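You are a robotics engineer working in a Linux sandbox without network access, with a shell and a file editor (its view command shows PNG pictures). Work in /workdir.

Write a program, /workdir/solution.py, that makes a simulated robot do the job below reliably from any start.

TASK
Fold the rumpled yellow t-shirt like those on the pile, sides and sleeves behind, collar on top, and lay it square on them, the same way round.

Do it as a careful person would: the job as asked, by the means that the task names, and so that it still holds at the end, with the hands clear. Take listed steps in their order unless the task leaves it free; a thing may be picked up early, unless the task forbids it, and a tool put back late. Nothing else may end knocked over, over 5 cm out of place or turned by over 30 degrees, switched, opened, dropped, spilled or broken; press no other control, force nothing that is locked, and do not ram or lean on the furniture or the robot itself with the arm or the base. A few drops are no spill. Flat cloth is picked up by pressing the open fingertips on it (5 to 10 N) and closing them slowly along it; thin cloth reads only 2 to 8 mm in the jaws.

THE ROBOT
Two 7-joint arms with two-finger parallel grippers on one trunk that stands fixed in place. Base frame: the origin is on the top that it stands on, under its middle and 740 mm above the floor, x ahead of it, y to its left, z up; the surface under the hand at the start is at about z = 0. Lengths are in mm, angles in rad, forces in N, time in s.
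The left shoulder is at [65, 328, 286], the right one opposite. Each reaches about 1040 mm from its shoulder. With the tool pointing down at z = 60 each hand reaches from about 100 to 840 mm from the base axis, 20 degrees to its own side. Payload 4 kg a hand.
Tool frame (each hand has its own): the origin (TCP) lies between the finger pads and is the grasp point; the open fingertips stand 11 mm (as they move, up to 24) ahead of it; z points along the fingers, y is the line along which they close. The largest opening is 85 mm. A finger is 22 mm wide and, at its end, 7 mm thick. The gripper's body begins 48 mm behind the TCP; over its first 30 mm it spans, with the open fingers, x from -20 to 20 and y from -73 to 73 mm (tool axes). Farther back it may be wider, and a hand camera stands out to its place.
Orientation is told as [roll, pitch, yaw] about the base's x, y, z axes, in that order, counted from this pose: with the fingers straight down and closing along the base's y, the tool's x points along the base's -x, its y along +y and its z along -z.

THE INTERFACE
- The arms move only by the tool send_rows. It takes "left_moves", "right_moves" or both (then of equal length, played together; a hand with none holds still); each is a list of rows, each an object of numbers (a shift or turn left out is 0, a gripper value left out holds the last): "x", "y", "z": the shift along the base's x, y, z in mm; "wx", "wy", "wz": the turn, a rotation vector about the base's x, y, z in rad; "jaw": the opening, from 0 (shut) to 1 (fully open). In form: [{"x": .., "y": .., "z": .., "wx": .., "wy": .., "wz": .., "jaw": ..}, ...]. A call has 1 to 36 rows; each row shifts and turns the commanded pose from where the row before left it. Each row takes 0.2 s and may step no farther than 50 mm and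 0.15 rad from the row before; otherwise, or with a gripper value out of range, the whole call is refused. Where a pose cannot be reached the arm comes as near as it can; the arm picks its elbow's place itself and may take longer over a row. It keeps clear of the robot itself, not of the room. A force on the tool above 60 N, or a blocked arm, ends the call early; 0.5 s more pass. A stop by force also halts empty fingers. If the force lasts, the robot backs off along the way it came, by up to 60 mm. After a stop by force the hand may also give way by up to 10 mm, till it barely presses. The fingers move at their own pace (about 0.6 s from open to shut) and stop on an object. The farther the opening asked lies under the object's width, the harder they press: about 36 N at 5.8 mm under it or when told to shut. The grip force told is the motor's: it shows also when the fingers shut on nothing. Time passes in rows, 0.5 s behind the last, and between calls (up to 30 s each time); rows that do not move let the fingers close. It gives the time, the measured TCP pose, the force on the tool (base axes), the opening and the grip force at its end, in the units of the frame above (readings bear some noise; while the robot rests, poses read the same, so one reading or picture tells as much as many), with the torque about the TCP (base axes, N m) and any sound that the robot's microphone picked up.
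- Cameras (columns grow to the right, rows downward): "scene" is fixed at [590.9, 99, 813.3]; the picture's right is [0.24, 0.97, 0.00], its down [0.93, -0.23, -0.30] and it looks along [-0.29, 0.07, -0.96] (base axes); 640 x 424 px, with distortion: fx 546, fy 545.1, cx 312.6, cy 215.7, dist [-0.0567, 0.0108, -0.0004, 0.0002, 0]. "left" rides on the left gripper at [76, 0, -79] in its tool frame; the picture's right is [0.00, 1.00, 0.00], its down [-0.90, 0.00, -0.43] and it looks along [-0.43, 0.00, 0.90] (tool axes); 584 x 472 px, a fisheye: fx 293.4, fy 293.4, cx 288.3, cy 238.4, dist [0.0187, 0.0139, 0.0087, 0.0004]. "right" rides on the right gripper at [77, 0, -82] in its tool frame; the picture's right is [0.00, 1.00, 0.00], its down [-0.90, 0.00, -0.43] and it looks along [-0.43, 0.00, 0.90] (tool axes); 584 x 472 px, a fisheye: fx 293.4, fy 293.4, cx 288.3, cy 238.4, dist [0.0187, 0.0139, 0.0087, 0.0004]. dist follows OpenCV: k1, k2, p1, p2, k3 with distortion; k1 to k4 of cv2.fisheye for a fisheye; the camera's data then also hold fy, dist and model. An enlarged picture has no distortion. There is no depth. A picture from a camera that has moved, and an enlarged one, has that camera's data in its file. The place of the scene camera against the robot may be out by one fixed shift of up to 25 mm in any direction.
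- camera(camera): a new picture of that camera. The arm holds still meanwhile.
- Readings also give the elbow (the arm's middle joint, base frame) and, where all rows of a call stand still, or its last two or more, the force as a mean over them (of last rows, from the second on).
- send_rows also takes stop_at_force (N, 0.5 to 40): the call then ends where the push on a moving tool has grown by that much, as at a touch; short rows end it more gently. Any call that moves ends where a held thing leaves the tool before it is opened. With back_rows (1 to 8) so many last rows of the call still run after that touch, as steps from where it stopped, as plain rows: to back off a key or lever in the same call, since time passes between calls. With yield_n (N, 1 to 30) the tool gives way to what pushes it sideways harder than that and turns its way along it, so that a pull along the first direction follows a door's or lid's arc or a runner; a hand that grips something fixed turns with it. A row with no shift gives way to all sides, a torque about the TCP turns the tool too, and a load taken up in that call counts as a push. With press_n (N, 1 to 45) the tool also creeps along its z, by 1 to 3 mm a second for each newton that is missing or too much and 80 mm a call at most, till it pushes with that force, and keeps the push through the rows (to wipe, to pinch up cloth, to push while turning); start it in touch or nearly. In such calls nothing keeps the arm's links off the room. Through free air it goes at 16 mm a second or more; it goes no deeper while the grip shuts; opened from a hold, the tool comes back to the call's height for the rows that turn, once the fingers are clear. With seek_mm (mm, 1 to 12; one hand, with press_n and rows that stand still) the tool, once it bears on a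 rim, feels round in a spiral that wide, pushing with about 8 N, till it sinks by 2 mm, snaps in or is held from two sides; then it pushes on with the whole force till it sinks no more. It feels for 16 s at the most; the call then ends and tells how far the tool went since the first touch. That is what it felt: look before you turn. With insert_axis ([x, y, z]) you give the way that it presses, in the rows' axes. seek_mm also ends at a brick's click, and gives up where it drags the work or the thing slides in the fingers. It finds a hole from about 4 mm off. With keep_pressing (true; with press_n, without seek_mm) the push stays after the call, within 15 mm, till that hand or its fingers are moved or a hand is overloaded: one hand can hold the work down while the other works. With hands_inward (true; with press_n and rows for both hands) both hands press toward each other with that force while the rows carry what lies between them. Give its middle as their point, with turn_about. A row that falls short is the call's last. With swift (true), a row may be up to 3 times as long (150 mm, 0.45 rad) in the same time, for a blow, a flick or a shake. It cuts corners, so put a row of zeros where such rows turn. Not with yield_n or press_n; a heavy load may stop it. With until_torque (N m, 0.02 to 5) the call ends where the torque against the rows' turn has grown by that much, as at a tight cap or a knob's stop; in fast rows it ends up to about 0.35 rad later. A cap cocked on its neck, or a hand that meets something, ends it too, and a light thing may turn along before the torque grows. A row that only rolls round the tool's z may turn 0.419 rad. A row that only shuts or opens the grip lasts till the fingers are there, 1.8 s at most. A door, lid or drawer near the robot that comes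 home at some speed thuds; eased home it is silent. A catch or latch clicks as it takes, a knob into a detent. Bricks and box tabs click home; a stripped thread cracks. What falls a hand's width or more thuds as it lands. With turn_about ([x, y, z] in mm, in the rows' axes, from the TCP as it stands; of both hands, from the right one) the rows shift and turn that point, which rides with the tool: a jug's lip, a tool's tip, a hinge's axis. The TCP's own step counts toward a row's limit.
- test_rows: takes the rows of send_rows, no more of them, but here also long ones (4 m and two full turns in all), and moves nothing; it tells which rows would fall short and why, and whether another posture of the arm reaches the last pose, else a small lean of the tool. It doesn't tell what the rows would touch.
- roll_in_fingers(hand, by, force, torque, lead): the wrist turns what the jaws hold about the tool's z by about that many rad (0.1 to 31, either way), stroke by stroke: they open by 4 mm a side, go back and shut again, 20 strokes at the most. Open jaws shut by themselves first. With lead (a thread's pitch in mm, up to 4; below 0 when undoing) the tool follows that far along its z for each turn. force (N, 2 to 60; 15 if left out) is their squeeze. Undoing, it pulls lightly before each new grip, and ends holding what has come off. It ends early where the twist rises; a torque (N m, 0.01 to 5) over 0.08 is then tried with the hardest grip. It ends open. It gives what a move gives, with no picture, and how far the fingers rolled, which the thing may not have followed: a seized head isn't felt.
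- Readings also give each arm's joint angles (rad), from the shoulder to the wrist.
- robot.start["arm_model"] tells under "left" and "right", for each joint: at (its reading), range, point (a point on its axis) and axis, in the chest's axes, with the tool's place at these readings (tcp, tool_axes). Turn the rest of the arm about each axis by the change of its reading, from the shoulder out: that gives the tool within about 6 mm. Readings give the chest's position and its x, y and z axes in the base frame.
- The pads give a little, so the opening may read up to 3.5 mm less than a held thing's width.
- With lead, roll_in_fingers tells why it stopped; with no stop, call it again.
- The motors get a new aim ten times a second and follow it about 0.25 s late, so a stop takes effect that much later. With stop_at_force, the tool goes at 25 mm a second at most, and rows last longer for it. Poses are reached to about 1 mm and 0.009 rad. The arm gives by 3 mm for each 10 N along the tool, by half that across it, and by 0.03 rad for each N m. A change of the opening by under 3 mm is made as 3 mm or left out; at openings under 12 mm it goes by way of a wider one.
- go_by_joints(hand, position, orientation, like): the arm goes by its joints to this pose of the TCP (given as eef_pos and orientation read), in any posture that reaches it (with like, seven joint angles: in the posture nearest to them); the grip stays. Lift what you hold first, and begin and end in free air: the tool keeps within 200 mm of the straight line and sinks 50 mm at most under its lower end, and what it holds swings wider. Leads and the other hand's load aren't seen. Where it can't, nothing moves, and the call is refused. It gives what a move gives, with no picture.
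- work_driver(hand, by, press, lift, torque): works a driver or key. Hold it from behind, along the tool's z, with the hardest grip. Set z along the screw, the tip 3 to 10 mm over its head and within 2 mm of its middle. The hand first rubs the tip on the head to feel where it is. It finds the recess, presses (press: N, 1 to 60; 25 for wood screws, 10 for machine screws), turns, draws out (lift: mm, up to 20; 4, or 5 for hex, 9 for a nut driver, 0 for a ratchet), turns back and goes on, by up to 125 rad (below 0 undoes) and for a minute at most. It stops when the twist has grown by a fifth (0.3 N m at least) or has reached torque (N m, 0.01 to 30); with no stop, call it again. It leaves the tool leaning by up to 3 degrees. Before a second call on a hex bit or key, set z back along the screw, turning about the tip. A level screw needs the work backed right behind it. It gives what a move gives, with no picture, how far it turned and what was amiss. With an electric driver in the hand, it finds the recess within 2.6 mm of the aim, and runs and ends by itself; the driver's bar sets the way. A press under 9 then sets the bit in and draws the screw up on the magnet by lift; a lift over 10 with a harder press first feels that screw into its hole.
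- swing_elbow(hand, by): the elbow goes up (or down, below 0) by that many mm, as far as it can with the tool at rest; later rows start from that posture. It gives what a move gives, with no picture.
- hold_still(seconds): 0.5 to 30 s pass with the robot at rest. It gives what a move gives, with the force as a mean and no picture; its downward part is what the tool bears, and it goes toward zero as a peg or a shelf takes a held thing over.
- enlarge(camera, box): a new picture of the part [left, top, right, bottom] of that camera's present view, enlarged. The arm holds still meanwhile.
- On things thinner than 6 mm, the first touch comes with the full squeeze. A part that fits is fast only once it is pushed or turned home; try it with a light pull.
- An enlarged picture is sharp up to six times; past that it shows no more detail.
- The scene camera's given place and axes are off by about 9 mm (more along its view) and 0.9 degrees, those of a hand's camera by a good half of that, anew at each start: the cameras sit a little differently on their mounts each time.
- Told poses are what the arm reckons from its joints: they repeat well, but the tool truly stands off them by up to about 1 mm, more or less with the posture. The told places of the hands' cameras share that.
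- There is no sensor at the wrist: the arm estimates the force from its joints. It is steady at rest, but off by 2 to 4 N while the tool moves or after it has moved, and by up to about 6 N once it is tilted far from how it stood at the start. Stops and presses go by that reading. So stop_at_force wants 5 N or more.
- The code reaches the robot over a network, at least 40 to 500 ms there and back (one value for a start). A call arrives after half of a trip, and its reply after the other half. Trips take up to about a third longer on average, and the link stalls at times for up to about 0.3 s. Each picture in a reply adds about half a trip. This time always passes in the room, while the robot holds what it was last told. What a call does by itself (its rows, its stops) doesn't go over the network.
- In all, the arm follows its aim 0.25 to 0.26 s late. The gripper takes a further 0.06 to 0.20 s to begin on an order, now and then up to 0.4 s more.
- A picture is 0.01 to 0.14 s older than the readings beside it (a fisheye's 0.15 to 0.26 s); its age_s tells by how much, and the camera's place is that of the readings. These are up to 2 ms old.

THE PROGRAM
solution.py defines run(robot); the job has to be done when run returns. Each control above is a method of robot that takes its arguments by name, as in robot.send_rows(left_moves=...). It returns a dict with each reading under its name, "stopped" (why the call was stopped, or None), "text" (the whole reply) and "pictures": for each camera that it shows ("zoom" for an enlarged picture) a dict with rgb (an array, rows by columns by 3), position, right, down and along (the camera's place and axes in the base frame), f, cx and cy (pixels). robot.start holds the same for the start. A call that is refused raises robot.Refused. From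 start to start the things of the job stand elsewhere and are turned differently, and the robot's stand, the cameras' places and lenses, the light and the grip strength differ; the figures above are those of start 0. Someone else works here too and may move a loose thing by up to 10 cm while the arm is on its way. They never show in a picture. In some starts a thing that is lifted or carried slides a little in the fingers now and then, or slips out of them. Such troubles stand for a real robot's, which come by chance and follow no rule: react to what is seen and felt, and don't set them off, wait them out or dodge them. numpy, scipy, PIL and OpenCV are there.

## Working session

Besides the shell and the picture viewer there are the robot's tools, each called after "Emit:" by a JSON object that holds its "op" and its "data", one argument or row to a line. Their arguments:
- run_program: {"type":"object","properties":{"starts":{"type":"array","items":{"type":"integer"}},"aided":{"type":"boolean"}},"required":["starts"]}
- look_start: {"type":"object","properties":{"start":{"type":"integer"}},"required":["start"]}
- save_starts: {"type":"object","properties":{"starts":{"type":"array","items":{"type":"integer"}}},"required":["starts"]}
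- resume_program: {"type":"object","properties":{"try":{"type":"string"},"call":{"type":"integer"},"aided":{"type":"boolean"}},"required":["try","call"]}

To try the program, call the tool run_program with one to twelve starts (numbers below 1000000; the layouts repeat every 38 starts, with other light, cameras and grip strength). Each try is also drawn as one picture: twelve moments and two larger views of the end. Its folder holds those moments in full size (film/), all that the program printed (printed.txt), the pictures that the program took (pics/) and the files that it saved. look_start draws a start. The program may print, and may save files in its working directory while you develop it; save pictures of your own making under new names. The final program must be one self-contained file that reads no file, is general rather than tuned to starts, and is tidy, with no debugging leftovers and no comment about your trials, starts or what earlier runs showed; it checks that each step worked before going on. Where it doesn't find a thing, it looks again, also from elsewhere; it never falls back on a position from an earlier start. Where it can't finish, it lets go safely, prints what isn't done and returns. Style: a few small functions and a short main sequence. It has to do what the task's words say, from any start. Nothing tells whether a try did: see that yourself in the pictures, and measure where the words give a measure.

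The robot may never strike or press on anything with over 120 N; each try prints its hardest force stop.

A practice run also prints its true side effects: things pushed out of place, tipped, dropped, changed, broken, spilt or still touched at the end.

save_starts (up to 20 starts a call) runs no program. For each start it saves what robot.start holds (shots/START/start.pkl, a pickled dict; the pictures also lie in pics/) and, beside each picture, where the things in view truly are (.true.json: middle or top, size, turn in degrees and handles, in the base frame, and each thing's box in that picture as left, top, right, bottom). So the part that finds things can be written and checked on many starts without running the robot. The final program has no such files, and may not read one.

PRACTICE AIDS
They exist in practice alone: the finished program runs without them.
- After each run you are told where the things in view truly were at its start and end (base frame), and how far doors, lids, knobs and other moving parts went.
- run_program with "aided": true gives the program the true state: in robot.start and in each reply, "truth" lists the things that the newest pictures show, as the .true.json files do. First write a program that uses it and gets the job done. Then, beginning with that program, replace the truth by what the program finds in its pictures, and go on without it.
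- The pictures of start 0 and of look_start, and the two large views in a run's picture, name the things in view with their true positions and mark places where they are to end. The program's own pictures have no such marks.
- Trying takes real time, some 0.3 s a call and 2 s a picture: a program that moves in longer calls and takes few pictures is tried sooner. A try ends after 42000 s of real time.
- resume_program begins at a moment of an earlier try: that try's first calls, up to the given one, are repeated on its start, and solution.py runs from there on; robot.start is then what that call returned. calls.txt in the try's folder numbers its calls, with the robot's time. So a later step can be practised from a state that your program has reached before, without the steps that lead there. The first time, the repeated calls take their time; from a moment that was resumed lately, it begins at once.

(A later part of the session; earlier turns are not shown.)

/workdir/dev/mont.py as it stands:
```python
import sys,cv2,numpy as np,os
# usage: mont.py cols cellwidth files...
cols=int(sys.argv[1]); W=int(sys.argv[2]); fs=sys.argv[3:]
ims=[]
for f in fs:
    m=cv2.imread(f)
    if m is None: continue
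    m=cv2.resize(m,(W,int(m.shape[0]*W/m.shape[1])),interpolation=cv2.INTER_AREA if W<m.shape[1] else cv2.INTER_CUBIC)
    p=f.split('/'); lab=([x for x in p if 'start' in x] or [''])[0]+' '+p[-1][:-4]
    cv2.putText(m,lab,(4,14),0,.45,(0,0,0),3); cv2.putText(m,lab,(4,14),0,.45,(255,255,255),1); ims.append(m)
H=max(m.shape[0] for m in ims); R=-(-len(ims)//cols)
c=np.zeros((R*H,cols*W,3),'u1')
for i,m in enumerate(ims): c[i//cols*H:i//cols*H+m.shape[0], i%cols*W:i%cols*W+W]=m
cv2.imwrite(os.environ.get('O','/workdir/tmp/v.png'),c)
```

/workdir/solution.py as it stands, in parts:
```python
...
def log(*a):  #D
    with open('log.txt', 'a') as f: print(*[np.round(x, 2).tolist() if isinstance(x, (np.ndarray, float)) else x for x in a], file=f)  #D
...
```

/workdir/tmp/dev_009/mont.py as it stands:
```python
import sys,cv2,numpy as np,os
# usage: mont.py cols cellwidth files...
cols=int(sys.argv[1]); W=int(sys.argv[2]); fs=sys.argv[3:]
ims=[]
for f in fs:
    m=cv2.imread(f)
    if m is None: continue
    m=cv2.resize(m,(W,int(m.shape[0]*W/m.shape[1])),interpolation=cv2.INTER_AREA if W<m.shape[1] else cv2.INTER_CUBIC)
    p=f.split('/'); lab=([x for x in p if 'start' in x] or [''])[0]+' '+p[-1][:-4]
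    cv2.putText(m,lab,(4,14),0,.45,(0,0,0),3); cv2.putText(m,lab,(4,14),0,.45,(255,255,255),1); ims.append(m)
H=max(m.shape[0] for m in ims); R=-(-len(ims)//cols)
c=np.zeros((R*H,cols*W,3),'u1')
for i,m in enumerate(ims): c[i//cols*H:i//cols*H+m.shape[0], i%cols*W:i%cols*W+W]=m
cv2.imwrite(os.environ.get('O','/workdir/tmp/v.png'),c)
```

Emit:
{"op": "run_program", "data": {
  "starts": [1,7,9,17,8,32,11,0,13,3,37,2],
  "aided": true
}}

```text
start 1: the program ran to its end; ended at 285 s after 107 calls; force stops 0; side effects: none; picture: runs/010_start1/film.png
truly, at the start (base frame, mm): yellow t-shirt middle [508.0, -63.0, 32.0], its own corners (two of the hem, then the upper outer ends) [[428.0, -61.0, 1.0], [501.0, -59.0, 1.0], [550.0, -165.0, 1.0], [459.0, 18.0, 1.0]], the middle of its top edge [590.0, -92.0, 5.0], 21% lying open; folded green t-shirt middle [537.0, 327.0, 31.0], turned 91.0 degrees; folded blue t-shirt middle [526.0, 334.0, 10.0], turned 89.0 degrees
truly, at the end (base frame, mm): yellow t-shirt middle [561.0, 337.0, 63.0], its own corners (two of the hem, then the upper outer ends) [[515.0, 280.0, 43.0], [489.0, 389.0, 43.0], [574.0, 381.0, 59.0], [546.0, 325.0, 53.0]], the middle of its top edge [442.0, 347.0, 43.0], 26% lying open

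start 7: the program ran to its end; ended at 288 s after 110 calls; force stops 0; side effects: none; picture: runs/010_start7/film.png
truly, at the start (base frame, mm): yellow t-shirt middle [540.0, -66.0, 32.0], its own corners (two of the hem, then the upper outer ends) [[463.0, -88.0, 1.0], [533.0, -64.0, 1.0], [609.0, -152.0, 1.0], [470.0, -3.0, 1.0]], the middle of its top edge [627.0, -70.0, 5.0], 21% lying open; folded green t-shirt middle [537.0, 326.0, 31.0], turned 91.0 degrees; folded blue t-shirt middle [526.0, 334.0, 10.0], turned 89.0 degrees
truly, at the end (base frame, mm): yellow t-shirt middle [541.0, 337.0, 61.0], its own corners (two of the hem, then the upper outer ends) [[452.0, 267.0, 48.0], [474.0, 368.0, 51.0], [552.0, 374.0, 57.0], [531.0, 348.0, 53.0]], the middle of its top edge [438.0, 338.0, 48.0], 25% lying open

start 9: the program ran to its end; ended at 106 s after 47 calls; force stops 0; side effects: none; picture: runs/010_start9/film.png
truly, at the start (base frame, mm): yellow t-shirt middle [413.0, 35.0, 32.0], its own corners (two of the hem, then the upper outer ends) [[336.0, 19.0, 1.0], [406.0, 38.0, 1.0], [478.0, -54.0, 1.0], [347.0, 103.0, 1.0]], the middle of its top edge [500.0, 26.0, 5.0], 21% lying open; folded green t-shirt middle [487.0, 377.0, 31.0], turned 91.0 degrees; folded blue t-shirt middle [476.0, 384.0, 10.0], turned 89.0 degrees
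truly, at the end (base frame, mm): yellow t-shirt middle [414.0, 36.0, 31.0], its own corners (two of the hem, then the upper outer ends) [[336.0, 19.0, 1.0], [407.0, 37.0, 1.0], [486.0, -37.0, 4.0], [349.0, 103.0, 1.0]], the middle of its top edge [501.0, 27.0, 5.0], 20% lying open
Not done: a pinch missed the cloth

start 17: the program ran to its end; ended at 178 s after 72 calls; force stops 0; side effects: none; picture: runs/010_start17/film.png
truly, at the start (base frame, mm): yellow t-shirt middle [461.0, -48.0, 32.0], its own corners (two of the hem, then the upper outer ends) [[387.0, -20.0, 1.0], [457.0, -42.0, 1.0], [466.0, -158.0, 1.0], [443.0, 45.0, 1.0]], the middle of its top edge [529.0, -103.0, 5.0], 21% lying open; folded green t-shirt middle [487.0, 377.0, 31.0], turned 91.0 degrees; folded blue t-shirt middle [476.0, 384.0, 10.0], turned 89.0 degrees
truly, at the end (base frame, mm): yellow t-shirt middle [397.0, 5.0, 5.0], its own corners (two of the hem, then the upper outer ends) [[207.0, -93.0, 49.0], [231.0, 160.0, 20.0], [517.0, 228.0, 7.0], [475.0, -229.0, 2.0]], the middle of its top edge [594.0, -8.0, 4.0], 86% lying open
Not done: the cloth slipped from the fingers

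start 8: the program ran to its end; ended at 293 s after 117 calls; force stops 0; side effects: none; picture: runs/010_start8/film.png
truly, at the start (base frame, mm): yellow t-shirt middle [415.0, -3.0, 32.0], its own corners (two of the hem, then the upper outer ends) [[336.0, -8.0, 1.0], [408.0, 1.0, 1.0], [465.0, -101.0, 1.0], [359.0, 74.0, 1.0]], the middle of its top edge [499.0, -25.0, 5.0], 20% lying open; folded green t-shirt middle [387.0, 377.0, 31.0], turned 91.0 degrees; folded blue t-shirt middle [376.0, 384.0, 10.0], turned 89.0 degrees
truly, at the end (base frame, mm): yellow t-shirt middle [387.0, 382.0, 57.0], its own corners (two of the hem, then the upper outer ends) [[338.0, 294.0, 43.0], [335.0, 468.0, 43.0], [385.0, 389.0, 53.0], [343.0, 381.0, 43.0]], the middle of its top edge [262.0, 391.0, 20.0], 30% lying open

start 32: the program ran to its end; ended at 288 s after 111 calls; force stops 0; side effects: none; picture: runs/010_start32/film.png
truly, at the start (base frame, mm): yellow t-shirt middle [378.0, 104.0, 32.0], its own corners (two of the hem, then the upper outer ends) [[299.0, 99.0, 1.0], [371.0, 108.0, 1.0], [428.0, 6.0, 1.0], [322.0, 181.0, 1.0]], the middle of its top edge [462.0, 82.0, 5.0], 21% lying open; folded green t-shirt middle [337.0, 427.0, 31.0], turned 91.0 degrees; folded blue t-shirt middle [326.0, 434.0, 10.0], turned 89.0 degrees
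truly, at the end (base frame, mm): yellow t-shirt middle [340.0, 433.0, 57.0], its own corners (two of the hem, then the upper outer ends) [[240.0, 342.0, 54.0], [235.0, 464.0, 50.0], [341.0, 448.0, 51.0], [339.0, 433.0, 55.0]], the middle of its top edge [230.0, 426.0, 72.0], 27% lying open

start 11: the program ran to its end; ended at 192 s after 76 calls; force stops 0; side effects: none; picture: runs/010_start11/film.png
truly, at the start (base frame, mm): yellow t-shirt middle [329.0, 83.0, 32.0], its own corners (two of the hem, then the upper outer ends) [[250.0, 86.0, 1.0], [323.0, 87.0, 1.0], [368.0, -20.0, 1.0], [282.0, 165.0, 1.0]], the middle of its top edge [410.0, 52.0, 5.0], 20% lying open; folded green t-shirt middle [287.0, 377.0, 31.0], turned 91.0 degrees; folded blue t-shirt middle [276.0, 384.0, 10.0], turned 89.0 degrees
truly, at the end (base frame, mm): yellow t-shirt middle [436.0, 24.0, -27.0], its own corners (two of the hem, then the upper outer ends) [[246.0, -132.0, 5.0], [229.0, 150.0, 9.0], [519.0, 234.0, -64.0], [538.0, -145.0, -104.0]], the middle of its top edge [518.0, 43.0, -160.0], 64% lying open; folded green t-shirt middle [287.0, 377.0, 31.0], turned 91.0 degrees; folded blue t-shirt middle [276.0, 384.0, 10.0], turned 89.0 degrees
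Not done: stopped in row 6 (right hand): the held thing left the tool; the commanded pose is now the measured one

start 0: the program ran to its end; ended at 257 s after 105 calls; force stops 0; side effects: none; picture: runs/010_start0/film.png
truly, at the start (base frame, mm): yellow t-shirt middle [493.0, 134.0, 32.0], its own corners (two of the hem, then the upper outer ends) [[433.0, 82.0, 1.0], [486.0, 133.0, 1.0], [592.0, 85.0, 1.0], [403.0, 162.0, 1.0]], the middle of its top edge [574.0, 166.0, 5.0], 21% lying open; folded green t-shirt middle [290.0, 399.0, 31.0], turned 136.0 degrees; folded blue t-shirt middle [277.0, 396.0, 10.0], turned 134.0 degrees
truly, at the end (base frame, mm): yellow t-shirt middle [288.0, 400.0, 59.0], its own corners (two of the hem, then the upper outer ends) [[297.0, 297.0, 57.0], [208.0, 428.0, 54.0], [260.0, 362.0, 42.0], [261.0, 416.0, 59.0]], the middle of its top edge [231.0, 319.0, 43.0], 26% lying open

start 13: the program ran to its end; ended at 261 s after 105 calls; force stops 0; side effects: none; picture: runs/010_start13/film.png
truly, at the start (base frame, mm): yellow t-shirt middle [541.0, -187.0, 32.0], its own corners (two of the hem, then the upper outer ends) [[511.0, -113.0, 1.0], [542.0, -179.0, 1.0], [463.0, -265.0, 1.0], [596.0, -110.0, 1.0]], the middle of its top edge [546.0, -273.0, 5.0], 21% lying open
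truly, at the end (base frame, mm): yellow t-shirt middle [893.0, -180.0, 62.0], its own corners (two of the hem, then the upper outer ends) [[874.0, -102.0, 46.0], [968.0, -173.0, 37.0], [933.0, -149.0, 49.0], [924.0, -162.0, 49.0]], the middle of its top edge [961.0, -105.0, 43.0], 24% lying open

start 3: the program ran to its end; ended at 234 s after 82 calls; force stops 0; side effects: none; picture: runs/010_start3/film.png
truly, at the start (base frame, mm): yellow t-shirt middle [535.0, -74.0, 32.0], its own corners (two of the hem, then the upper outer ends) [[487.0, -11.0, 1.0], [534.0, -67.0, 1.0], [480.0, -170.0, 1.0], [568.0, 14.0, 1.0]], the middle of its top edge [563.0, -157.0, 5.0], 21% lying open
truly, at the end (base frame, mm): yellow t-shirt middle [399.0, 39.0, 6.0], its own corners (two of the hem, then the upper outer ends) [[217.0, -37.0, 22.0], [216.0, 147.0, 27.0], [488.0, 239.0, 1.0], [494.0, 17.0, 13.0]], the middle of its top edge [599.0, 35.0, 2.0], 74% lying open
Not done: a pinch missed the cloth

start 37: the program ran to its end; ended at 224 s after 85 calls; force stops 0; side effects: none; picture: runs/010_start37/film.png
truly, at the start (base frame, mm): yellow t-shirt middle [331.0, 132.0, 32.0], its own corners (two of the hem, then the upper outer ends) [[296.0, 204.0, 1.0], [331.0, 140.0, 1.0], [259.0, 48.0, 1.0], [380.0, 213.0, 1.0]], the middle of its top edge [343.0, 46.0, 5.0], 21% lying open; folded green t-shirt middle [611.0, 346.0, 31.0], turned 46.0 degrees; folded blue t-shirt middle [608.0, 359.0, 10.0], turned 44.0 degrees
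truly, at the end (base frame, mm): yellow t-shirt middle [389.0, 121.0, 5.0], its own corners (two of the hem, then the upper outer ends) [[185.0, 166.0, 20.0], [313.0, 308.0, 17.0], [573.0, 244.0, 1.0], [465.0, 64.0, 20.0]], the middle of its top edge [546.0, -1.0, 2.0], 72% lying open
Not done: a pinch missed the cloth

start 2: the program ran to its end; ended at 297 s after 113 calls; force stops 0; side effects: none; picture: runs/010_start2/film.png
truly, at the start (base frame, mm): yellow t-shirt middle [310.0, 95.0, 32.0], its own corners (two of the hem, then the upper outer ends) [[237.0, 127.0, 1.0], [305.0, 101.0, 1.0], [308.0, -16.0, 1.0], [296.0, 188.0, 1.0]], the middle of its top edge [374.0, 36.0, 5.0], 21% lying open; folded green t-shirt middle [540.0, 276.0, 31.0], turned 46.0 degrees; folded blue t-shirt middle [538.0, 289.0, 10.0], turned 44.0 degrees
truly, at the end (base frame, mm): yellow t-shirt middle [532.0, 250.0, 46.0], its own corners (two of the hem, then the upper outer ends) [[410.0, 284.0, 51.0], [568.0, 366.0, 40.0], [628.0, 386.0, 11.0], [464.0, 240.0, 54.0]], the middle of its top edge [421.0, 302.0, 47.0], 39% lying open
```

```bash
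cd /workdir; python3 dev/mont.py 4 380 runs/010_start{1,7,8,32,0,13,2}/z_end.png; for s in 1 7 8 32 0 13 2; do echo "== $s"; grep -E "^(flat|edges|half|packet|carry|end|print|pile|TROUBLE|CRASH)" runs/010_start$s/log.txt | cut -c1-230; done
```

```text
== 1
pile [535.0, 326.0] 182.0 222.0 44.0 180.0
print 932.0
print 0.0
flat [199.9, 6.01, -2.85] 156.48 [2.43, 394.94] 401.77
edges [[-85.0, 149.0], [-103.0, 153.0], [-98.0, 158.0], [-96.0, 161.0], [-95.0, 212.0], [-96.0, 171.0], [-75.0, 100.0]] [-1.88, 395.0]
edges [[-81.0, 81.0], [-92.0, 96.0], [-102.0, 95.0], [-108.0, 92.0], [-114.0, 90.0], [-120.0, 89.0], [-101.0, 84.0]] [5.49, 402.56]
half [193.91, -2.24, 0.09] [[36.0, -65.89], [42.23, 71.04]] [[335.09, -65.89], [335.09, 71.04]] 0.0
packet [188.04, -104.25] [398.18, 107.71] [[192.0, 378.0], [190.0, 389.0], [194.0, 398.0]]
pile [535.0, 326.0] 182.0 222.0 44.0 180.0
carry [1.794166912336272, 0.009444444444409405] 0.05
end [-116.97, -110.0] [104.98, 93.98] fill 0.88
== 7
pile [536.29, 326.38] 182.9 221.81 40.0 -178.09
print 1196.0
print 0.0
flat [179.96, 8.93, 2.55] 156.16 [0.46, 422.1] 432.23
edges [[-109.0, 145.0], [-98.0, 154.0], [-100.0, 158.0], [-96.0, 156.0], [-95.0, 189.0], [-96.0, 169.0], [-94.0, 134.0]] [0.11, 421.54]
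edges [[-111.0, 96.0], [-100.0, 90.0], [-101.0, 92.0], [-98.0, 91.0], [-97.0, 89.0], [-99.0, 89.0], [-100.0, 92.0]] [-1.88, 421.05]
half [177.21, 2.85, 3.33] [[40.31, -83.05], [34.93, 75.48]] [[383.95, -83.05], [383.95, 75.48]] 0.0
packet [202.27, -106.36] [426.9, 105.73] [[210.0, 404.0], [204.0, 418.0], [207.0, 426.0]]
pile [537.57, 327.72] 183.09 221.41 40.0 -178.81
carry [2.0312338144966313, 0.009444444444409977] -0.05
end [-104.28, -102.94] [125.37, 97.04] fill 0.83
== 8
pile [386.53, 375.86] 187.11 223.48 44.0 -178.78
print 1248.0
print 0.0
flat [198.25, 0.19, -13.21] 159.83 [1.42, 405.25] 419.12
edges [[-108.0, 157.0], [-109.0, 158.0], [-106.0, 158.0], [-104.0, 161.0], [-101.0, 222.0], [-101.0, 198.0], [-89.0, 149.0]] [-21.83, 405.82]
edges [[-104.0, 93.0], [-107.0, 99.0], [-107.0, 100.0], [-110.0, 99.0], [-110.0, 95.0], [-115.0, 94.0], [-104.0, 91.0]] [-0.08, 428.78]
half [174.14, -1.13, -12.81] [[17.37, -81.19], [14.82, 78.27]] [[370.19, -81.19], [370.19, 78.27]] 0.0
packet [190.88, -112.52] [424.33, 106.02] [[201.0, 410.0], [191.0, 413.0], [197.0, 424.0]]
pile [385.65, 375.04] 185.44 221.82 44.0 -178.75
carry [5.389409121867999, 0.0] -0.04
end [-105.8, -113.79] [128.73, 106.05] fill 0.88
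== 32
pile [338.76, 427.78] 181.35 218.32 44.0 -177.61
print 1112.0
print 0.0
flat [168.23, 27.22, -20.4] 154.1 [0.63, 389.61] 401.19
edges [[-93.0, 159.0], [-98.0, 159.0], [-100.0, 157.0], [-97.0, 156.0], [-96.0, 220.0], [-91.0, 163.0], [-55.0, 99.0]] [-2.19, 384.14]
edges [[-89.0, 43.0], [-101.0, 94.0], [-109.0, 97.0], [-115.0, 97.0], [-121.0, 92.0], [-119.0, 88.0], [-99.0, 71.0]] [12.72, 412.71]
half [153.49, 26.8, -18.14] [[37.45, -73.74], [52.43, 71.87]] [[352.73, -73.74], [352.73, 71.87]] 0.0
packet [200.41, -111.27] [409.95, 110.4] [[201.0, 394.0], [201.0, 396.0], [204.0, 396.0]]
pile [337.48, 426.62] 182.89 218.87 44.0 -177.95
carry [13.629625057930577, 0.0] 0.02
end [-97.35, -112.99] [114.68, 103.47] fill 0.87
== 0
pile [291.32, 403.91] 184.43 220.59 36.0 -132.44
print 856.0
print 0.0
flat [683.65, 103.88, -153.06] 154.33 [5.09, 393.2] 401.62
edges [[-105.0, 147.0], [-105.0, 156.0], [-103.0, 154.0], [-97.0, 152.0], [-96.0, 192.0], [-97.0, 197.0], [-80.0, 78.0]] [2.95, 391.19]
edges [[-109.0, 90.0], [-109.0, 101.0], [-104.0, 110.0], [-99.0, 108.0], [-97.0, 102.0], [-94.0, 99.0], [-87.0, 68.0]] [7.45, 392.22]
half [691.82, 106.3, -153.67] [[30.94, -90.84], [51.01, 76.58]] [[325.8, -90.84], [325.8, 76.58]] 0.0
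packet [170.58, -123.08] [409.49, 109.76] [[172.0, 401.0], [172.0, 402.0], [178.0, 380.0]]
pile [293.0, 402.0] 182.78 221.55 36.0 -135.0
carry [124.91671520326388, 1.4833614995559037] 0.05
end [-103.86, -109.09] [131.67, 95.26] fill 0.81
== 13
pile [881.99, -191.87] 182.59 221.62 36.0 92.94
print 836.0
print 0.0
flat [685.51, 61.2, -162.8] 153.71 [4.96, 422.73] 431.28
edges [[-102.0, 146.0], [-89.0, 152.0], [-96.0, 154.0], [-97.0, 155.0], [-96.0, 212.0], [-95.0, 239.0], [-95.0, 159.0]] [0.52, 423.13]
edges [[-103.0, 101.0], [-95.0, 95.0], [-102.0, 97.0], [-106.0, 95.0], [-106.0, 93.0], [-106.0, 94.0], [-106.0, 94.0]] [0.2, 421.0]
half [686.02, 63.97, -162.78] [[20.03, -79.99], [15.79, 79.44]] [[355.48, -79.99], [355.48, 79.44]] 0.0
packet [173.43, -102.52] [415.38, 106.97] [[185.0, 397.0], [174.0, 406.0], [179.0, 408.0]]
pile [880.62, -191.57] 184.96 221.56 36.0 91.25
carry [36.25864990334056, 1.0273611111086913] -0.05
end [-118.46, -125.62] [131.01, 86.45] fill 0.7
== 2
pile [545.26, 275.34] 183.25 223.03 36.0 136.74
print 860.0
print 0.0
flat [184.24, 108.82, -32.86] 159.3 [3.45, 366.22] 389.17
edges [[-97.0, 151.0], [-103.0, 154.0], [-104.0, 158.0], [-100.0, 163.0], [-96.0, 232.0], [-105.0, 194.0], [24.0, 117.0]] [2.03, 367.85]
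edges [[-86.0, 51.0], [-97.0, 89.0], [-105.0, 108.0], [-115.0, 123.0], [-125.0, 182.0], [-147.0, 191.0], [-36.0, 125.0]] [9.54, 402.77]
half [155.59, 88.94, -17.67] [[36.18, -64.6], [64.35, 60.64]] [[347.22, -64.6], [347.22, 60.64]] 0.0
packet [199.52, -170.9] [413.55, 172.69] [[202.0, 392.0], [201.0, 414.0], [208.0, 402.0]]
pile [536.52, 257.75] 182.64 224.92 36.0 130.24
carry [6.019058510414408, 0.0] 0.04
end [-103.4, -140.84] [122.52, 144.77] fill 0.79
```

View /workdir/tmp/v.png

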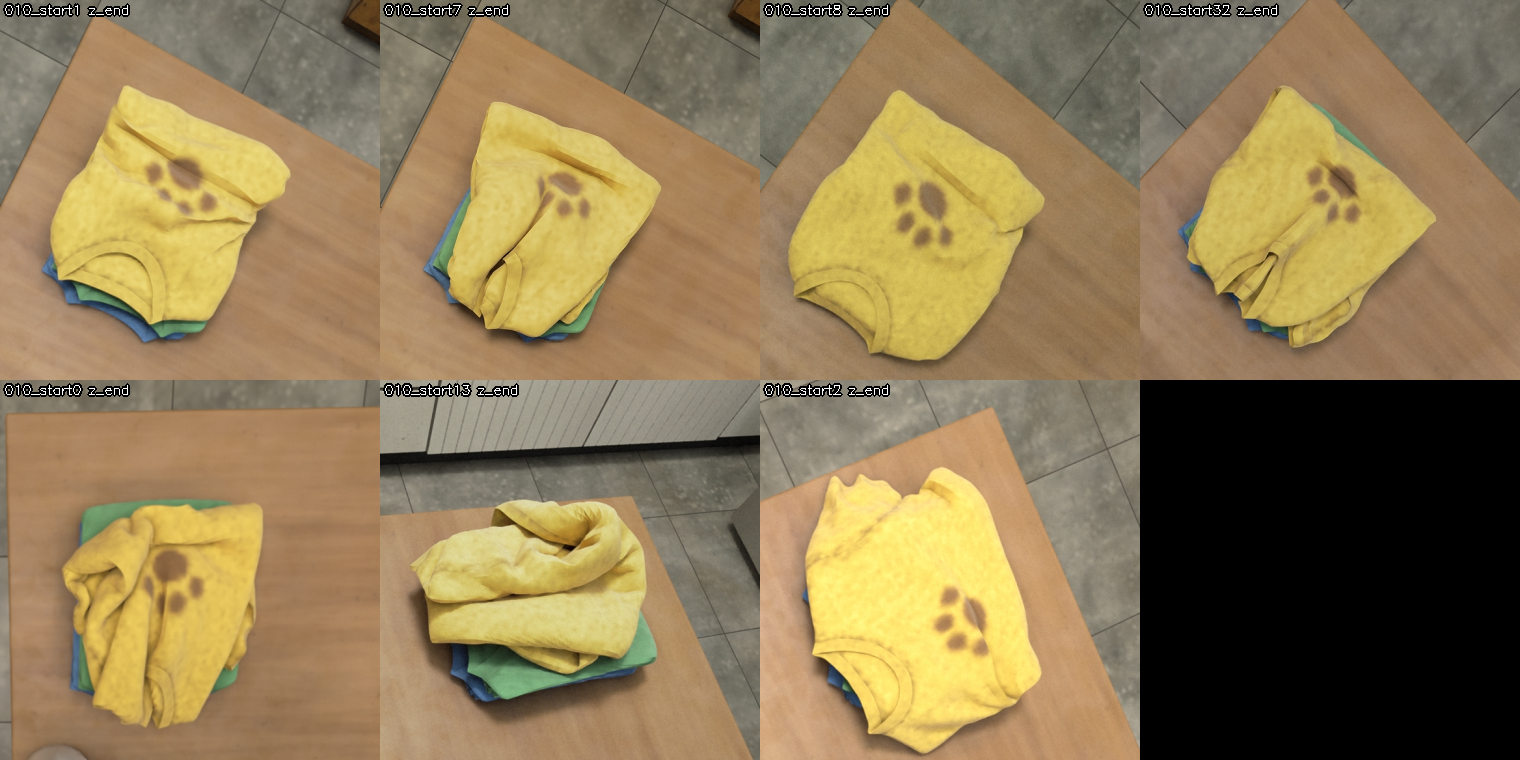

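```bash
cd /workdir; ls runs/010_start1/ runs/010_start17 | tr '\n' ' '; python3 dev/mont.py 6 265 $(for s in 1 7 8 32 0 13; do ls runs/010_start$s/d0[4-9]*.png; done)
```

```text
runs/010_start1/: calls.txt d01_init.png d02_bench.png d03_run.png d04_open_out.png d05_lay_out.png d06_fold_side.png d07_fold_side.png d08_fold_half.png d09_stack.png film film.png log.txt pics printed.txt solution.py z_end.png  runs/010_start17: calls.txt d01_init.png d02_bench.png d03_run.png d04_open_out.png d05_lay_out.png d06_run.png film film.png log.txt pics printed.txt solution.py 
```

View /workdir/tmp/v.png

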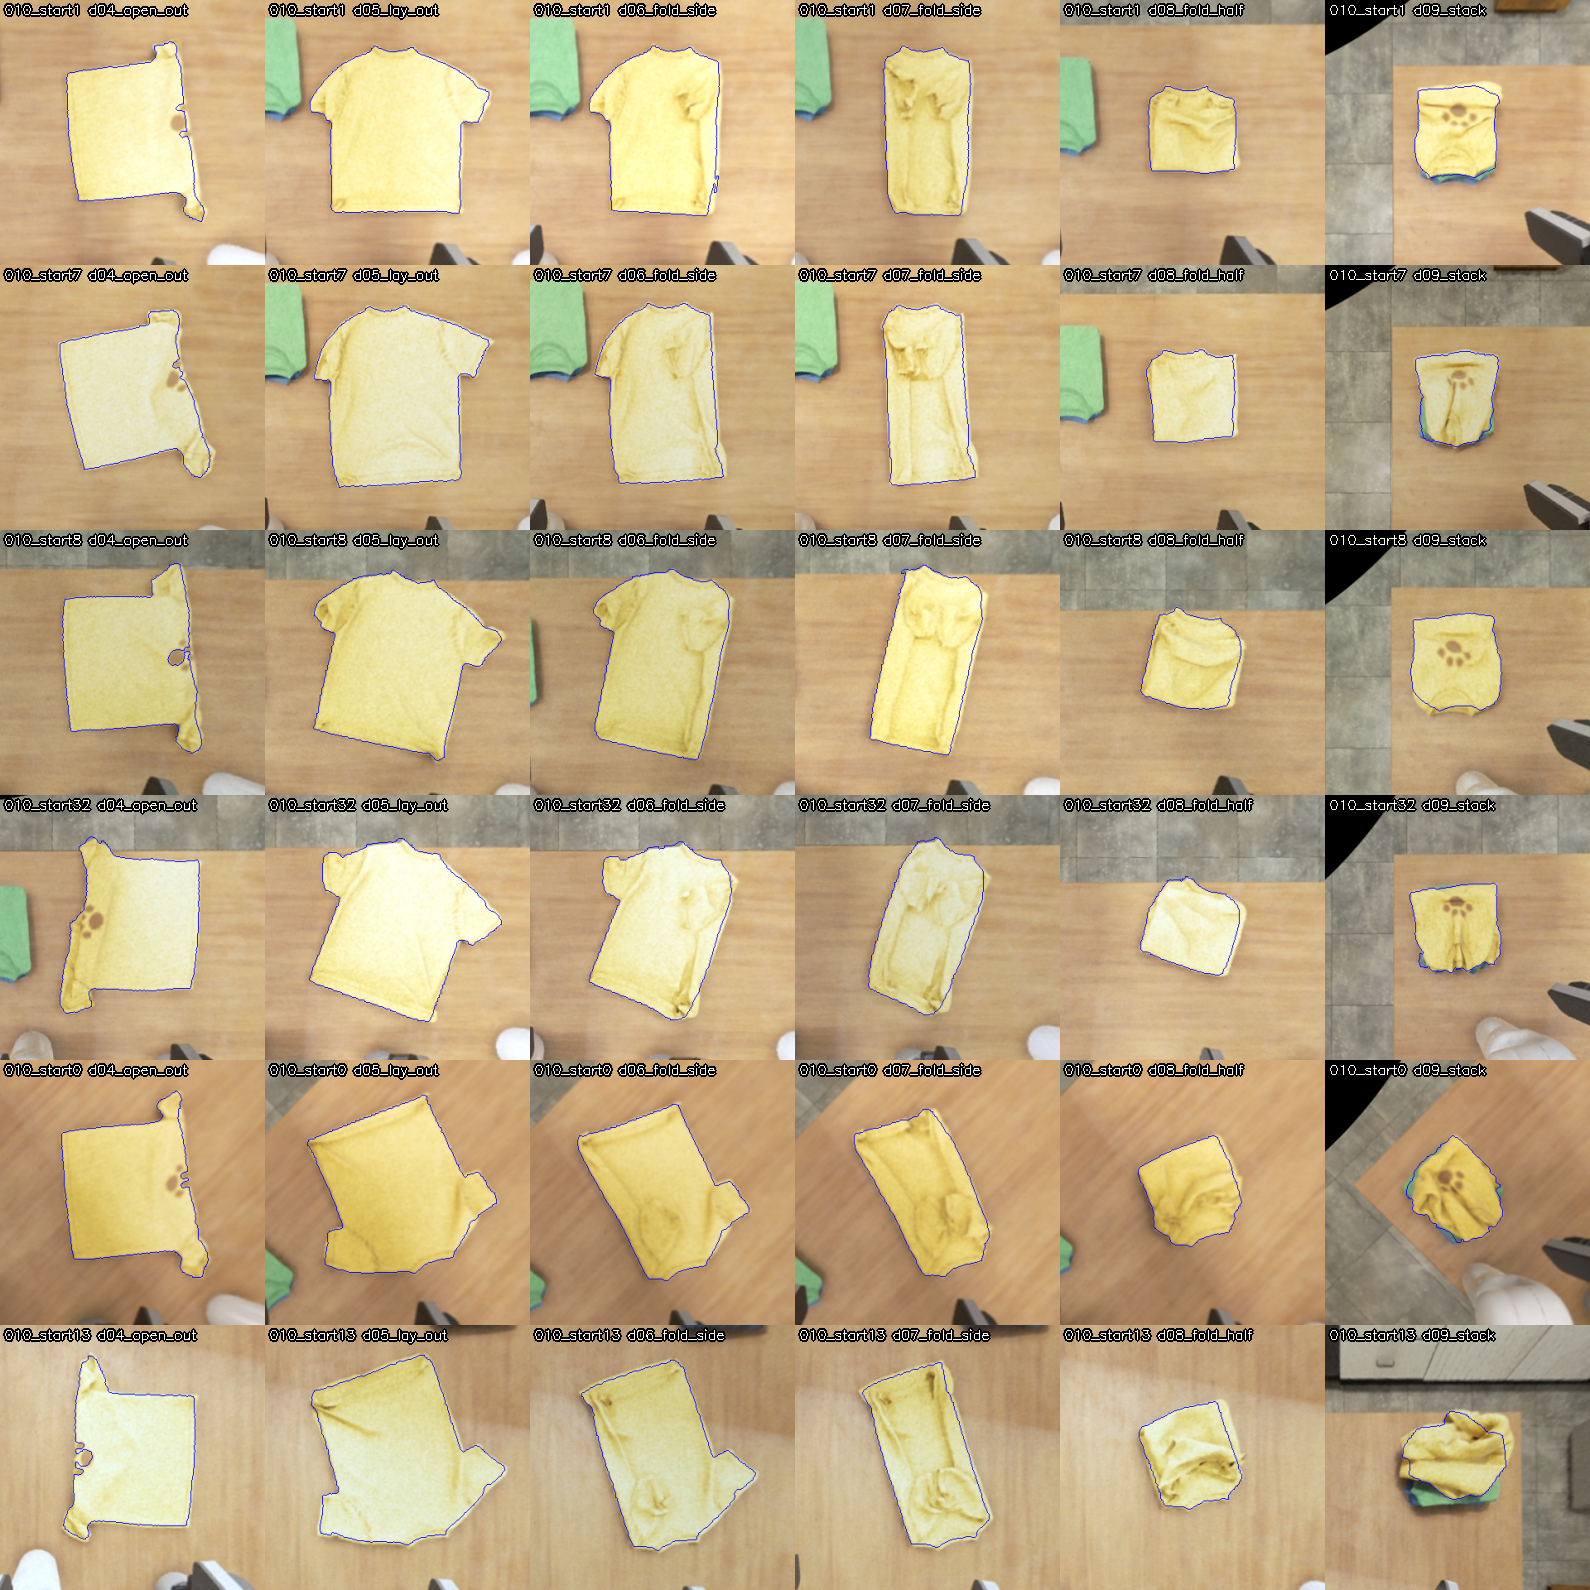

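```bash
cd /workdir; for s in 9 17 11 3 37; do echo "== $s"; grep -vE "^   TRUE" runs/010_start$s/log.txt | grep -B7 TROUBLE | cut -c1-260; done; python3 dev/mont.py 6 265 runs/010_start9/d0[34]*.png runs/010_start17/d0[456]*.png runs/010_start11/d0[456]*.png runs/010_start3/d0[567]*.png runs/010_start37/d0[4567]*.png runs/010_start2/d0[5678]*.png
```

```text
== 9
  travel[14] t=86.2 r=98 l:[390, 380, 400] F[-1, 2, 1] w85.2 q-0.0,0.1 r:[391, -380, 400] F[-1, 2, -2] w85.2 q0.0,0.1
  travel[8] t=90.5 r=102 l:[208, 259, 412] F[0, 1, 1] w85.2 q-0.0,0.1 r:[247, -210, 421] F[-1, 0, -4] w85.2 q-0.2,-0.0
hem 0 [0.0, 0.0, 0.0] [0.0, 0.0] 521.56
tips [[478.15, -32.09], [349.43, 95.02]] [[0.09, -1.0], [-0.61, 0.8]] right left
  travel[15] t=95.3 r=108 l:[335, 114, 129] F[-1, 2, 0] w47.1 q-0.5,-1.6 r:[480, -55, 130] F[-1, 0, 0] w47.1 q-0.3,-0.7
  pinch[3] t=96.9 r=124 l:[336, 114, 30] F[0, 2, 2] w47.1 q-0.3,-1.7 r:[480, -56, 28] F[-2, 0, -2] w47.1 q-0.2,-0.7
  pinch[5] t=98.7 r=178 l:[350, 94, 30] F[0, 1, 7] w0.0 q-0.3,-1.7 r:[480, -32, 29] F[-1, -3, 6] w2.4 q-0.2,-0.7
TROUBLE a pinch missed the cloth
== 17
  let_go[4] t=157.1 r=1069 l:[229, -38, 157] F[0, -1, -1] w29.5 q-0.9,1.9 r:[389, -379, 400] F[0, 1, 0] w85.2 q0.1,0.2
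track fold 0.0 left: [491.2, -197.8, 29.0, 3.24, -0.0, 0.0, 0.0] -> [499.11, 11.06, 34.0, 3.24, -0.02, -0.4, 0.0]
  travel[36] t=165.1 r=1081 l:[493, -222, 128] F[0, 1, 0] w46.8 q-0.2,-1.0 r:[389, -379, 400] F[0, 0, 0] w85.2 q0.1,0.2
  travel[2] t=166.0 r=1082 l:[493, -222, 128] F[0, 0, 0] w46.8 q-0.2,-1.1 r:[389, -379, 400] F[0, 1, 0] w85.2 q0.1,0.2
  pinch[3] t=167.4 r=1089 l:[493, -221, 29] F[0, 0, 0] w46.8 q-0.2,-1.1 r:[389, -379, 400] F[0, 0, 0] w85.2 q0.1,0.2
  pinch[5] t=168.9 r=1107 l:[492, -199, 27] F[0, -3, 2] w1.2 q-0.2,-1.1 r:[389, -379, 400] F[0, 1, 0] w85.2 q0.1,0.2
  follow[9] t=171.3 r=1120 l:[499, 12, 33] F[0, -1, 0] w0.0 q-0.5,-0.5 r:[389, -378, 400] F[0, 1, 0] w85.2 q0.1,0.2
TROUBLE the cloth slipped from the fingers
== 11
width 290.04
track lay_out 1.28 left: [214.99, 24.8, 29.0, 4.04, 0.0, 0.0, 0.0] -> [199.1, 153.24, 32.0, 2.06, -0.06, 0.08, 0.0] right: [503.13, 57.89, 29.0, 5.61, 0.0, 0.0, 0.0] -> [115.12, -124.37, 32.0, 3.63, -0.04, -0.14, 0.0]
  travel[30] t=148.0 r=628 l:[215, 24, 130] F[-1, -3, -1] w47.2 q-0.7,-2.4 r:[504, 58, 129] F[-1, -1, -1] w46.8 q-0.1,1.7
  pinch[3] t=149.4 r=631 l:[215, 25, 29] F[-2, -2, 1] w47.2 q-0.5,-2.7 r:[504, 58, 30] F[-1, 0, 1] w46.8 q-0.1,1.7
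  pinch[5] t=161.8 r=843 l:[217, 23, 26] F[1, -1, 7] w3.6 q-0.4,-2.7 r:[503, 58, 26] F[-3, -3, 7] w1.3 q-0.1,1.7
  follow[36] t=169.9 r=972 l:[399, 94, 222] F[0, -2, -1] w3.1 q-1.1,-0.1 r:[316, -186, 222] F[2, -1, -1] w0.0 q0.1,0.0
  follow[7] t=171.7 r=1001 l:[256, 137, 72] F[-2, -2, -1] w3.1 q-0.9,-0.6 r:[173, -143, 72] F[0, -2, 0] w0.0 q-0.0,-0.6 stopped in row 6 (right hand): the held thing left the tool; the commanded pose is now the measured one
TROUBLE stopped in row 6 (right hand): the held thing left the tool; the commanded pose is now the measured one
== 3
  travel[8] t=215.4 r=1190 l:[205, 252, 412] F[1, -1, 0] w85.3 q-0.0,0.1 r:[225, -229, 416] F[-2, -1, 2] w85.3 q-0.1,-0.1
edges [[-102.0, 152.0], [-106.0, 154.0], [-107.0, 159.0], [-102.0, 164.0], [-98.0, 240.0], [-98.0, 187.0], [-78.0, 109.0]] [-1.86, 397.96]
side 1 [[30.0, 120.18], [343.35, 171.73]] [[30.0, 57.31], [343.35, 5.75]]
track fold 0.26 right: [191.22, 111.03, 29.0, 3.34, -0.0, 0.0, 0.0] -> [203.33, 49.34, 34.0, 3.34, -0.08, 0.39, 0.0] left: [488.77, 221.99, 29.0, 3.16, -0.0, 0.0, 0.0] -> [520.74, 59.12, 34.0, 3.16, -0.08, 0.39, 0.0]
  travel[16] t=221.5 r=1197 l:[489, 245, 129] F[-1, -1, 0] w47.3 q-0.2,-0.3 r:[186, 133, 129] F[-1, 0, 0] w47.3 q-0.5,-1.4
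  pinch[3] t=223.2 r=1202 l:[488, 246, 29] F[0, -2, 1] w47.3 q-0.2,-0.4 r:[187, 134, 29] F[0, 0, 1] w47.3 q-0.4,-1.5
  pinch[5] t=225.2 r=1228 l:[490, 222, 26] F[-2, 3, 6] w4.4 q-0.2,-0.4 r:[191, 111, 25] F[-2, 0, 3] w0.0 q-0.4,-1.5
TROUBLE a pinch missed the cloth
== 37
  travel[10] t=207.7 r=1233 l:[183, 286, 429] F[3, -4, 0] w85.1 q-0.0,0.1 r:[242, -172, 421] F[-1, 1, 1] w85.1 q-0.2,-0.2
edges [[-96.0, 161.0], [-96.0, 155.0], [-97.0, 157.0], [-93.0, 158.0], [-94.0, 237.0], [-94.0, 190.0], [-83.0, 94.0]] [-4.25, 387.28]
side 1 [[30.0, 140.81], [327.39, 181.26]] [[30.0, 46.05], [327.39, 5.6]]
track fold 24.5 left: [273.32, 310.07, 29.0, 2.72, -0.15, 0.01, 0.0] -> [234.75, 223.53, 34.0, 2.72, 0.12, 0.39, 0.0] right: [561.42, 225.96, 29.0, 2.68, 0.08, 0.09, 0.0] -> [489.91, 65.51, 34.0, 2.68, 0.16, 0.37, 0.0]
  travel[20] t=212.8 r=1240 l:[282, 332, 130] F[-1, 1, 0] w47.2 q-0.1,0.4 r:[572, 246, 130] F[-1, 0, 0] w47.2 q-0.1,-1.3
  pinch[3] t=214.4 r=1251 l:[282, 331, 29] F[-2, 0, -1] w47.2 q-0.0,0.3 r:[576, 254, 47] F[1, 5, 14] w50.2 q-0.1,-1.3
  pinch[6] t=216.2 r=1278 l:[273, 310, 26] F[0, 2, 7] w0.0 q-0.0,0.2 r:[554, 216, 38] F[0, 0, -1] w0.0 q-0.1,-1.3
TROUBLE a pinch missed the cloth
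```

View /workdir/tmp/v.png

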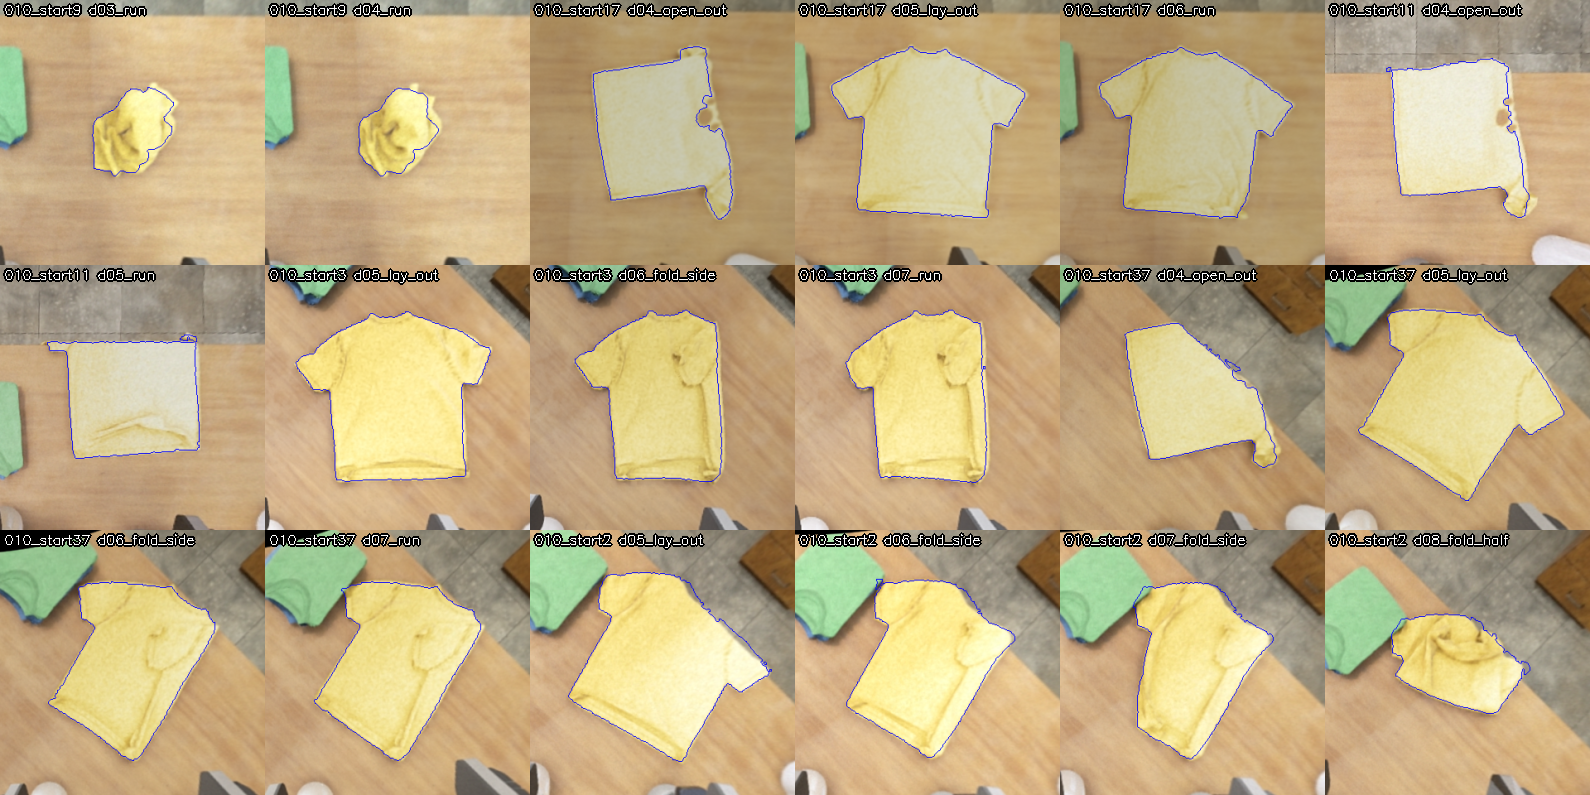

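```bash
cd /workdir; grep -A22 "^def pinch" runs/008_start1/solution.py | head -30; python3 - <<'E'
import re,glob
for d in sorted(glob.glob('/workdir/runs/010_*')):
    L=[l for l in open(d+'/log.txt') if re.match(r'  \w+\[',l)]; out=[]
    for a,b in zip(L,L[1:]):
        if a.startswith('  pinch') and b.startswith('  pinch'):
            t=[float(re.search(r't=([\d.]+)',x)[1]) for x in (a,b)]
            h=[re.findall(r'[lr]:\[.*?, (\d+)\] F\[.*?, (-?\d+)\] w([\d.]+)',x) for x in (a,b)]
            out.append(f"{t[1]-t[0]:.1f}s "+'/'.join(f"z{q[0]}f{p[1]}>{q[1]}w{q[2]}" for p,q in zip(*h) if int(q[0])<100))
    print(d[-7:],' | '.join(out))
E
grep -E "^ *(6[0-9]|7[0-2])\b" runs/010_start17/calls.txt | cut -c1-200 | tail -8
```

```text
_start0 1.6s z28f2>9w5.5/z27f0>6w2.9 | 11.8s z26f1>7w3.6/z26f1>7w3.6 | 2.1s z27f1>4w4.1/z26f0>6w3.1 | 1.5s z29f3>6w4.1/z26f1>8w4.1 | 1.6s z29f4>7w5.3/z30f2>6w4.3 | 7.4s z29f1>7w6.7
_start1 1.7s z30f2>6w3.6/z27f-1>6w3.6 | 7.9s z26f0>7w3.3/z26f-1>8w2.4 | 2.1s z28f1>6w5.1/z26f1>6w3.6 | 1.7s z28f2>6w5.1/z27f0>6w4.5 | 1.7s z29f3>6w7.5/z30f1>7w7.2 | 3.5s z34f6>8w9.3/z32f2>7w8.7
start11 1.7s z29f0>8w4.0/z28f0>7w3.6 | 12.4s z26f1>7w3.6/z26f1>7w1.3
start13 1.7s z29f0>6w4.4/z29f2>9w3.2 | 7.8s z26f0>7w3.2/z26f4>7w3.7 | 1.6s z26f1>9w3.7/z27f3>5w2.8 | 1.8s z28f4>4w2.1/z26f2>6w2.3 | 7.6s z28f1>8w2.8/z29f4>7w3.2 | 7.6s z28f2>7w6.4
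start17 1.7s z29f1>6w3.6/z28f0>7w3.6 | 8.2s z26f0>7w4.3/z26f0>7w3.1 | 1.7s z28f0>7w4.0 | 1.5s z27f0>2w1.2
_start2 2.3s z29f0>8w2.4/z28f1>6w3.2 | 9.1s z26f1>7w3.2/z26f1>7w3.6 | 1.7s z28f0>7w4.8/z26f1>6w3.6 | 2.1s z28f0>4w3.2/z35f17>5w33.2 | 1.7s z29f2>8w7.2/z28f1>7w6.4 | 7.6s z27f1>7w8.0/z29f0>7w8.4
_start3 2.6s z29f0>7w4.8/z28f-1>7w3.1 | 8.4s z26f0>7w3.7/z26f1>7w3.7 | 2.6s z27f0>6w3.1/z28f1>6w4.8 | 2.0s z26f1>6w4.4/z25f1>3w0.0
start32 1.6s z29f0>7w5.2/z28f0>8w4.0 | 7.8s z26f-1>7w4.0/z26f-1>7w4.3 | 1.7s z29f0>6w4.0/z27f0>7w3.1 | 1.7s z28f-1>8w4.3/z29f-1>5w4.3 | 1.7s z31f0>10w6.8/z28f1>8w6.0 | 8.2s z30f0>7w8.4
start37 2.2s z29f1>5w4.0/z28f1>6w2.3 | 8.3s z26f2>5w2.6/z26f1>7w3.3 | 2.2s z26f1>10w3.3/z26f0>8w4.0 | 1.8s z26f-1>7w0.0/z38f14>-1w0.0
_start7 2.4s z28f0>7w4.8/z27f1>5w2.9 | 8.4s z26f1>5w3.5/z26f0>7w3.5 | 1.8s z26f1>6w4.0/z26f-1>7w4.0 | 1.8s z28f1>8w6.8/z27f0>6w4.4 | 1.8s z28f1>6w4.0/z27f0>5w4.0 | 8.5s z29f1>6w8.8
_start8 1.5s z29f2>8w1.6/z28f-1>8w2.9 | 11.8s z26f2>8w3.6/z26f-2>6w3.1 | 1.6s z27f1>5w3.6/z27f-1>5w3.9 | 1.7s z28f2>5w3.9/z26f-1>6w4.4 | 7.8s z26f4>8w3.1/z29f0>7w2.9 | 1.6s z31f2>9w6.8/z31f1>8w6.8
_start9 1.8s z30f2>7w0.0/z29f-2>6w2.4
65 166.0 s send_rows
66 167.4 s send_rows
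67 168.9 s send_rows
68 171.3 s send_rows
69 173.5 s send_rows
70 177.3 s send_rows
71 177.3 s camera
72 177.4 s camera
```

```bash
cd /workdir; for s in 1 7 8 32 17 11 3 37 2 0 13; do echo -n "$s: "; grep -E "^(place|hem)" runs/010_start$s/log.txt | grep -v "^hem 0 " | sed -E 's/\.[0-9]+//g; s/room.*//' | tr '\n' ' '; echo; done; grep -hE "^  (follow|travel|pinch|let_go|open_out)" runs/010_*/log.txt | grep -E "stopped|reach|short|clear" | sed -E 's/.*q[-0-9.,]+ //' | cut -c1-120 | sort | uniq -c | sort -rn | head
```

```text
1: place [204, 2, -2]  place [346, 48, -83]  hem 0 [368, 55, -84] [-158, 159] 306 hem 0 [200, 1, 0] [-154, 157] 403 
7: place [206, 5, -2]  place [361, 28, -83]  hem 0 [393, 20, -78] [-156, 156] 312 hem 0 [180, 8, 3] [-156, 155] 432 
8: place [195, 5, -14]  place [383, 60, -83]  hem 0 [363, 54, -85] [-161, 159] 317 hem 0 [195, -0, -13] [-158, 162] 421 
32: place [174, 30, -18]  place [349, -49, 84]  hem 0 [362, -72, 88] [-157, 159] 330 hem 0 [167, 26, -19] [-154, 152] 402 
17: place [207, 9, -3]  place [355, 33, -84]  hem 0 [388, 26, -82] [-156, 155] 307 hem 0 [202, 14, -3] [-155, 155] 403 
11: place [147, 17, -16]  place [330, 50, -84]  hem 0 [353, 54, -84] [-158, 145] 310 
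3: place [202, 2, -0]  place [352, 51, -83]  hem 0 [376, 45, -85] [-158, 159] 311 hem 0 [203, 4, 3] [-154, 156] 407 
37: place [212, 193, -34]  place [346, 85, -78]  hem 0 [369, 86, -78] [-158, 156] 306 hem 0 [210, 200, -33] [-155, 156] 403 
2: place [181, 99, -32]  place [347, 80, -81]  hem 0 [373, 82, -82] [-158, 158] 309 hem 0 [182, 103, -30] [-159, 159] 390 
0: place [678, 93, -161]  place [355, 43, -85]  hem 0 [353, 63, -84] [-157, 157] 327 hem 0 [682, 94, -159] [-151, 156] 394 
13: place [663, 56, -165]  place [342, -50, 83]  hem 0 [318, -48, 88] [-157, 158] 312 hem 0 [683, 64, -160] [-154, 152] 432 
      7 stopped in row 3 (left hand): the force on the tool changed by as much as was asked; the commanded pose now lies on the 
      3 stopped in row 3 (right hand): the force on the tool changed by as much as was asked; the commanded pose now lies on the
      1 stopped in row 6 (right hand): the held thing left the tool; the commanded pose is now the measured one
      1 stopped in row 4 (left hand): the force on the tool changed by as much as was asked; the commanded pose now lies on the 
```

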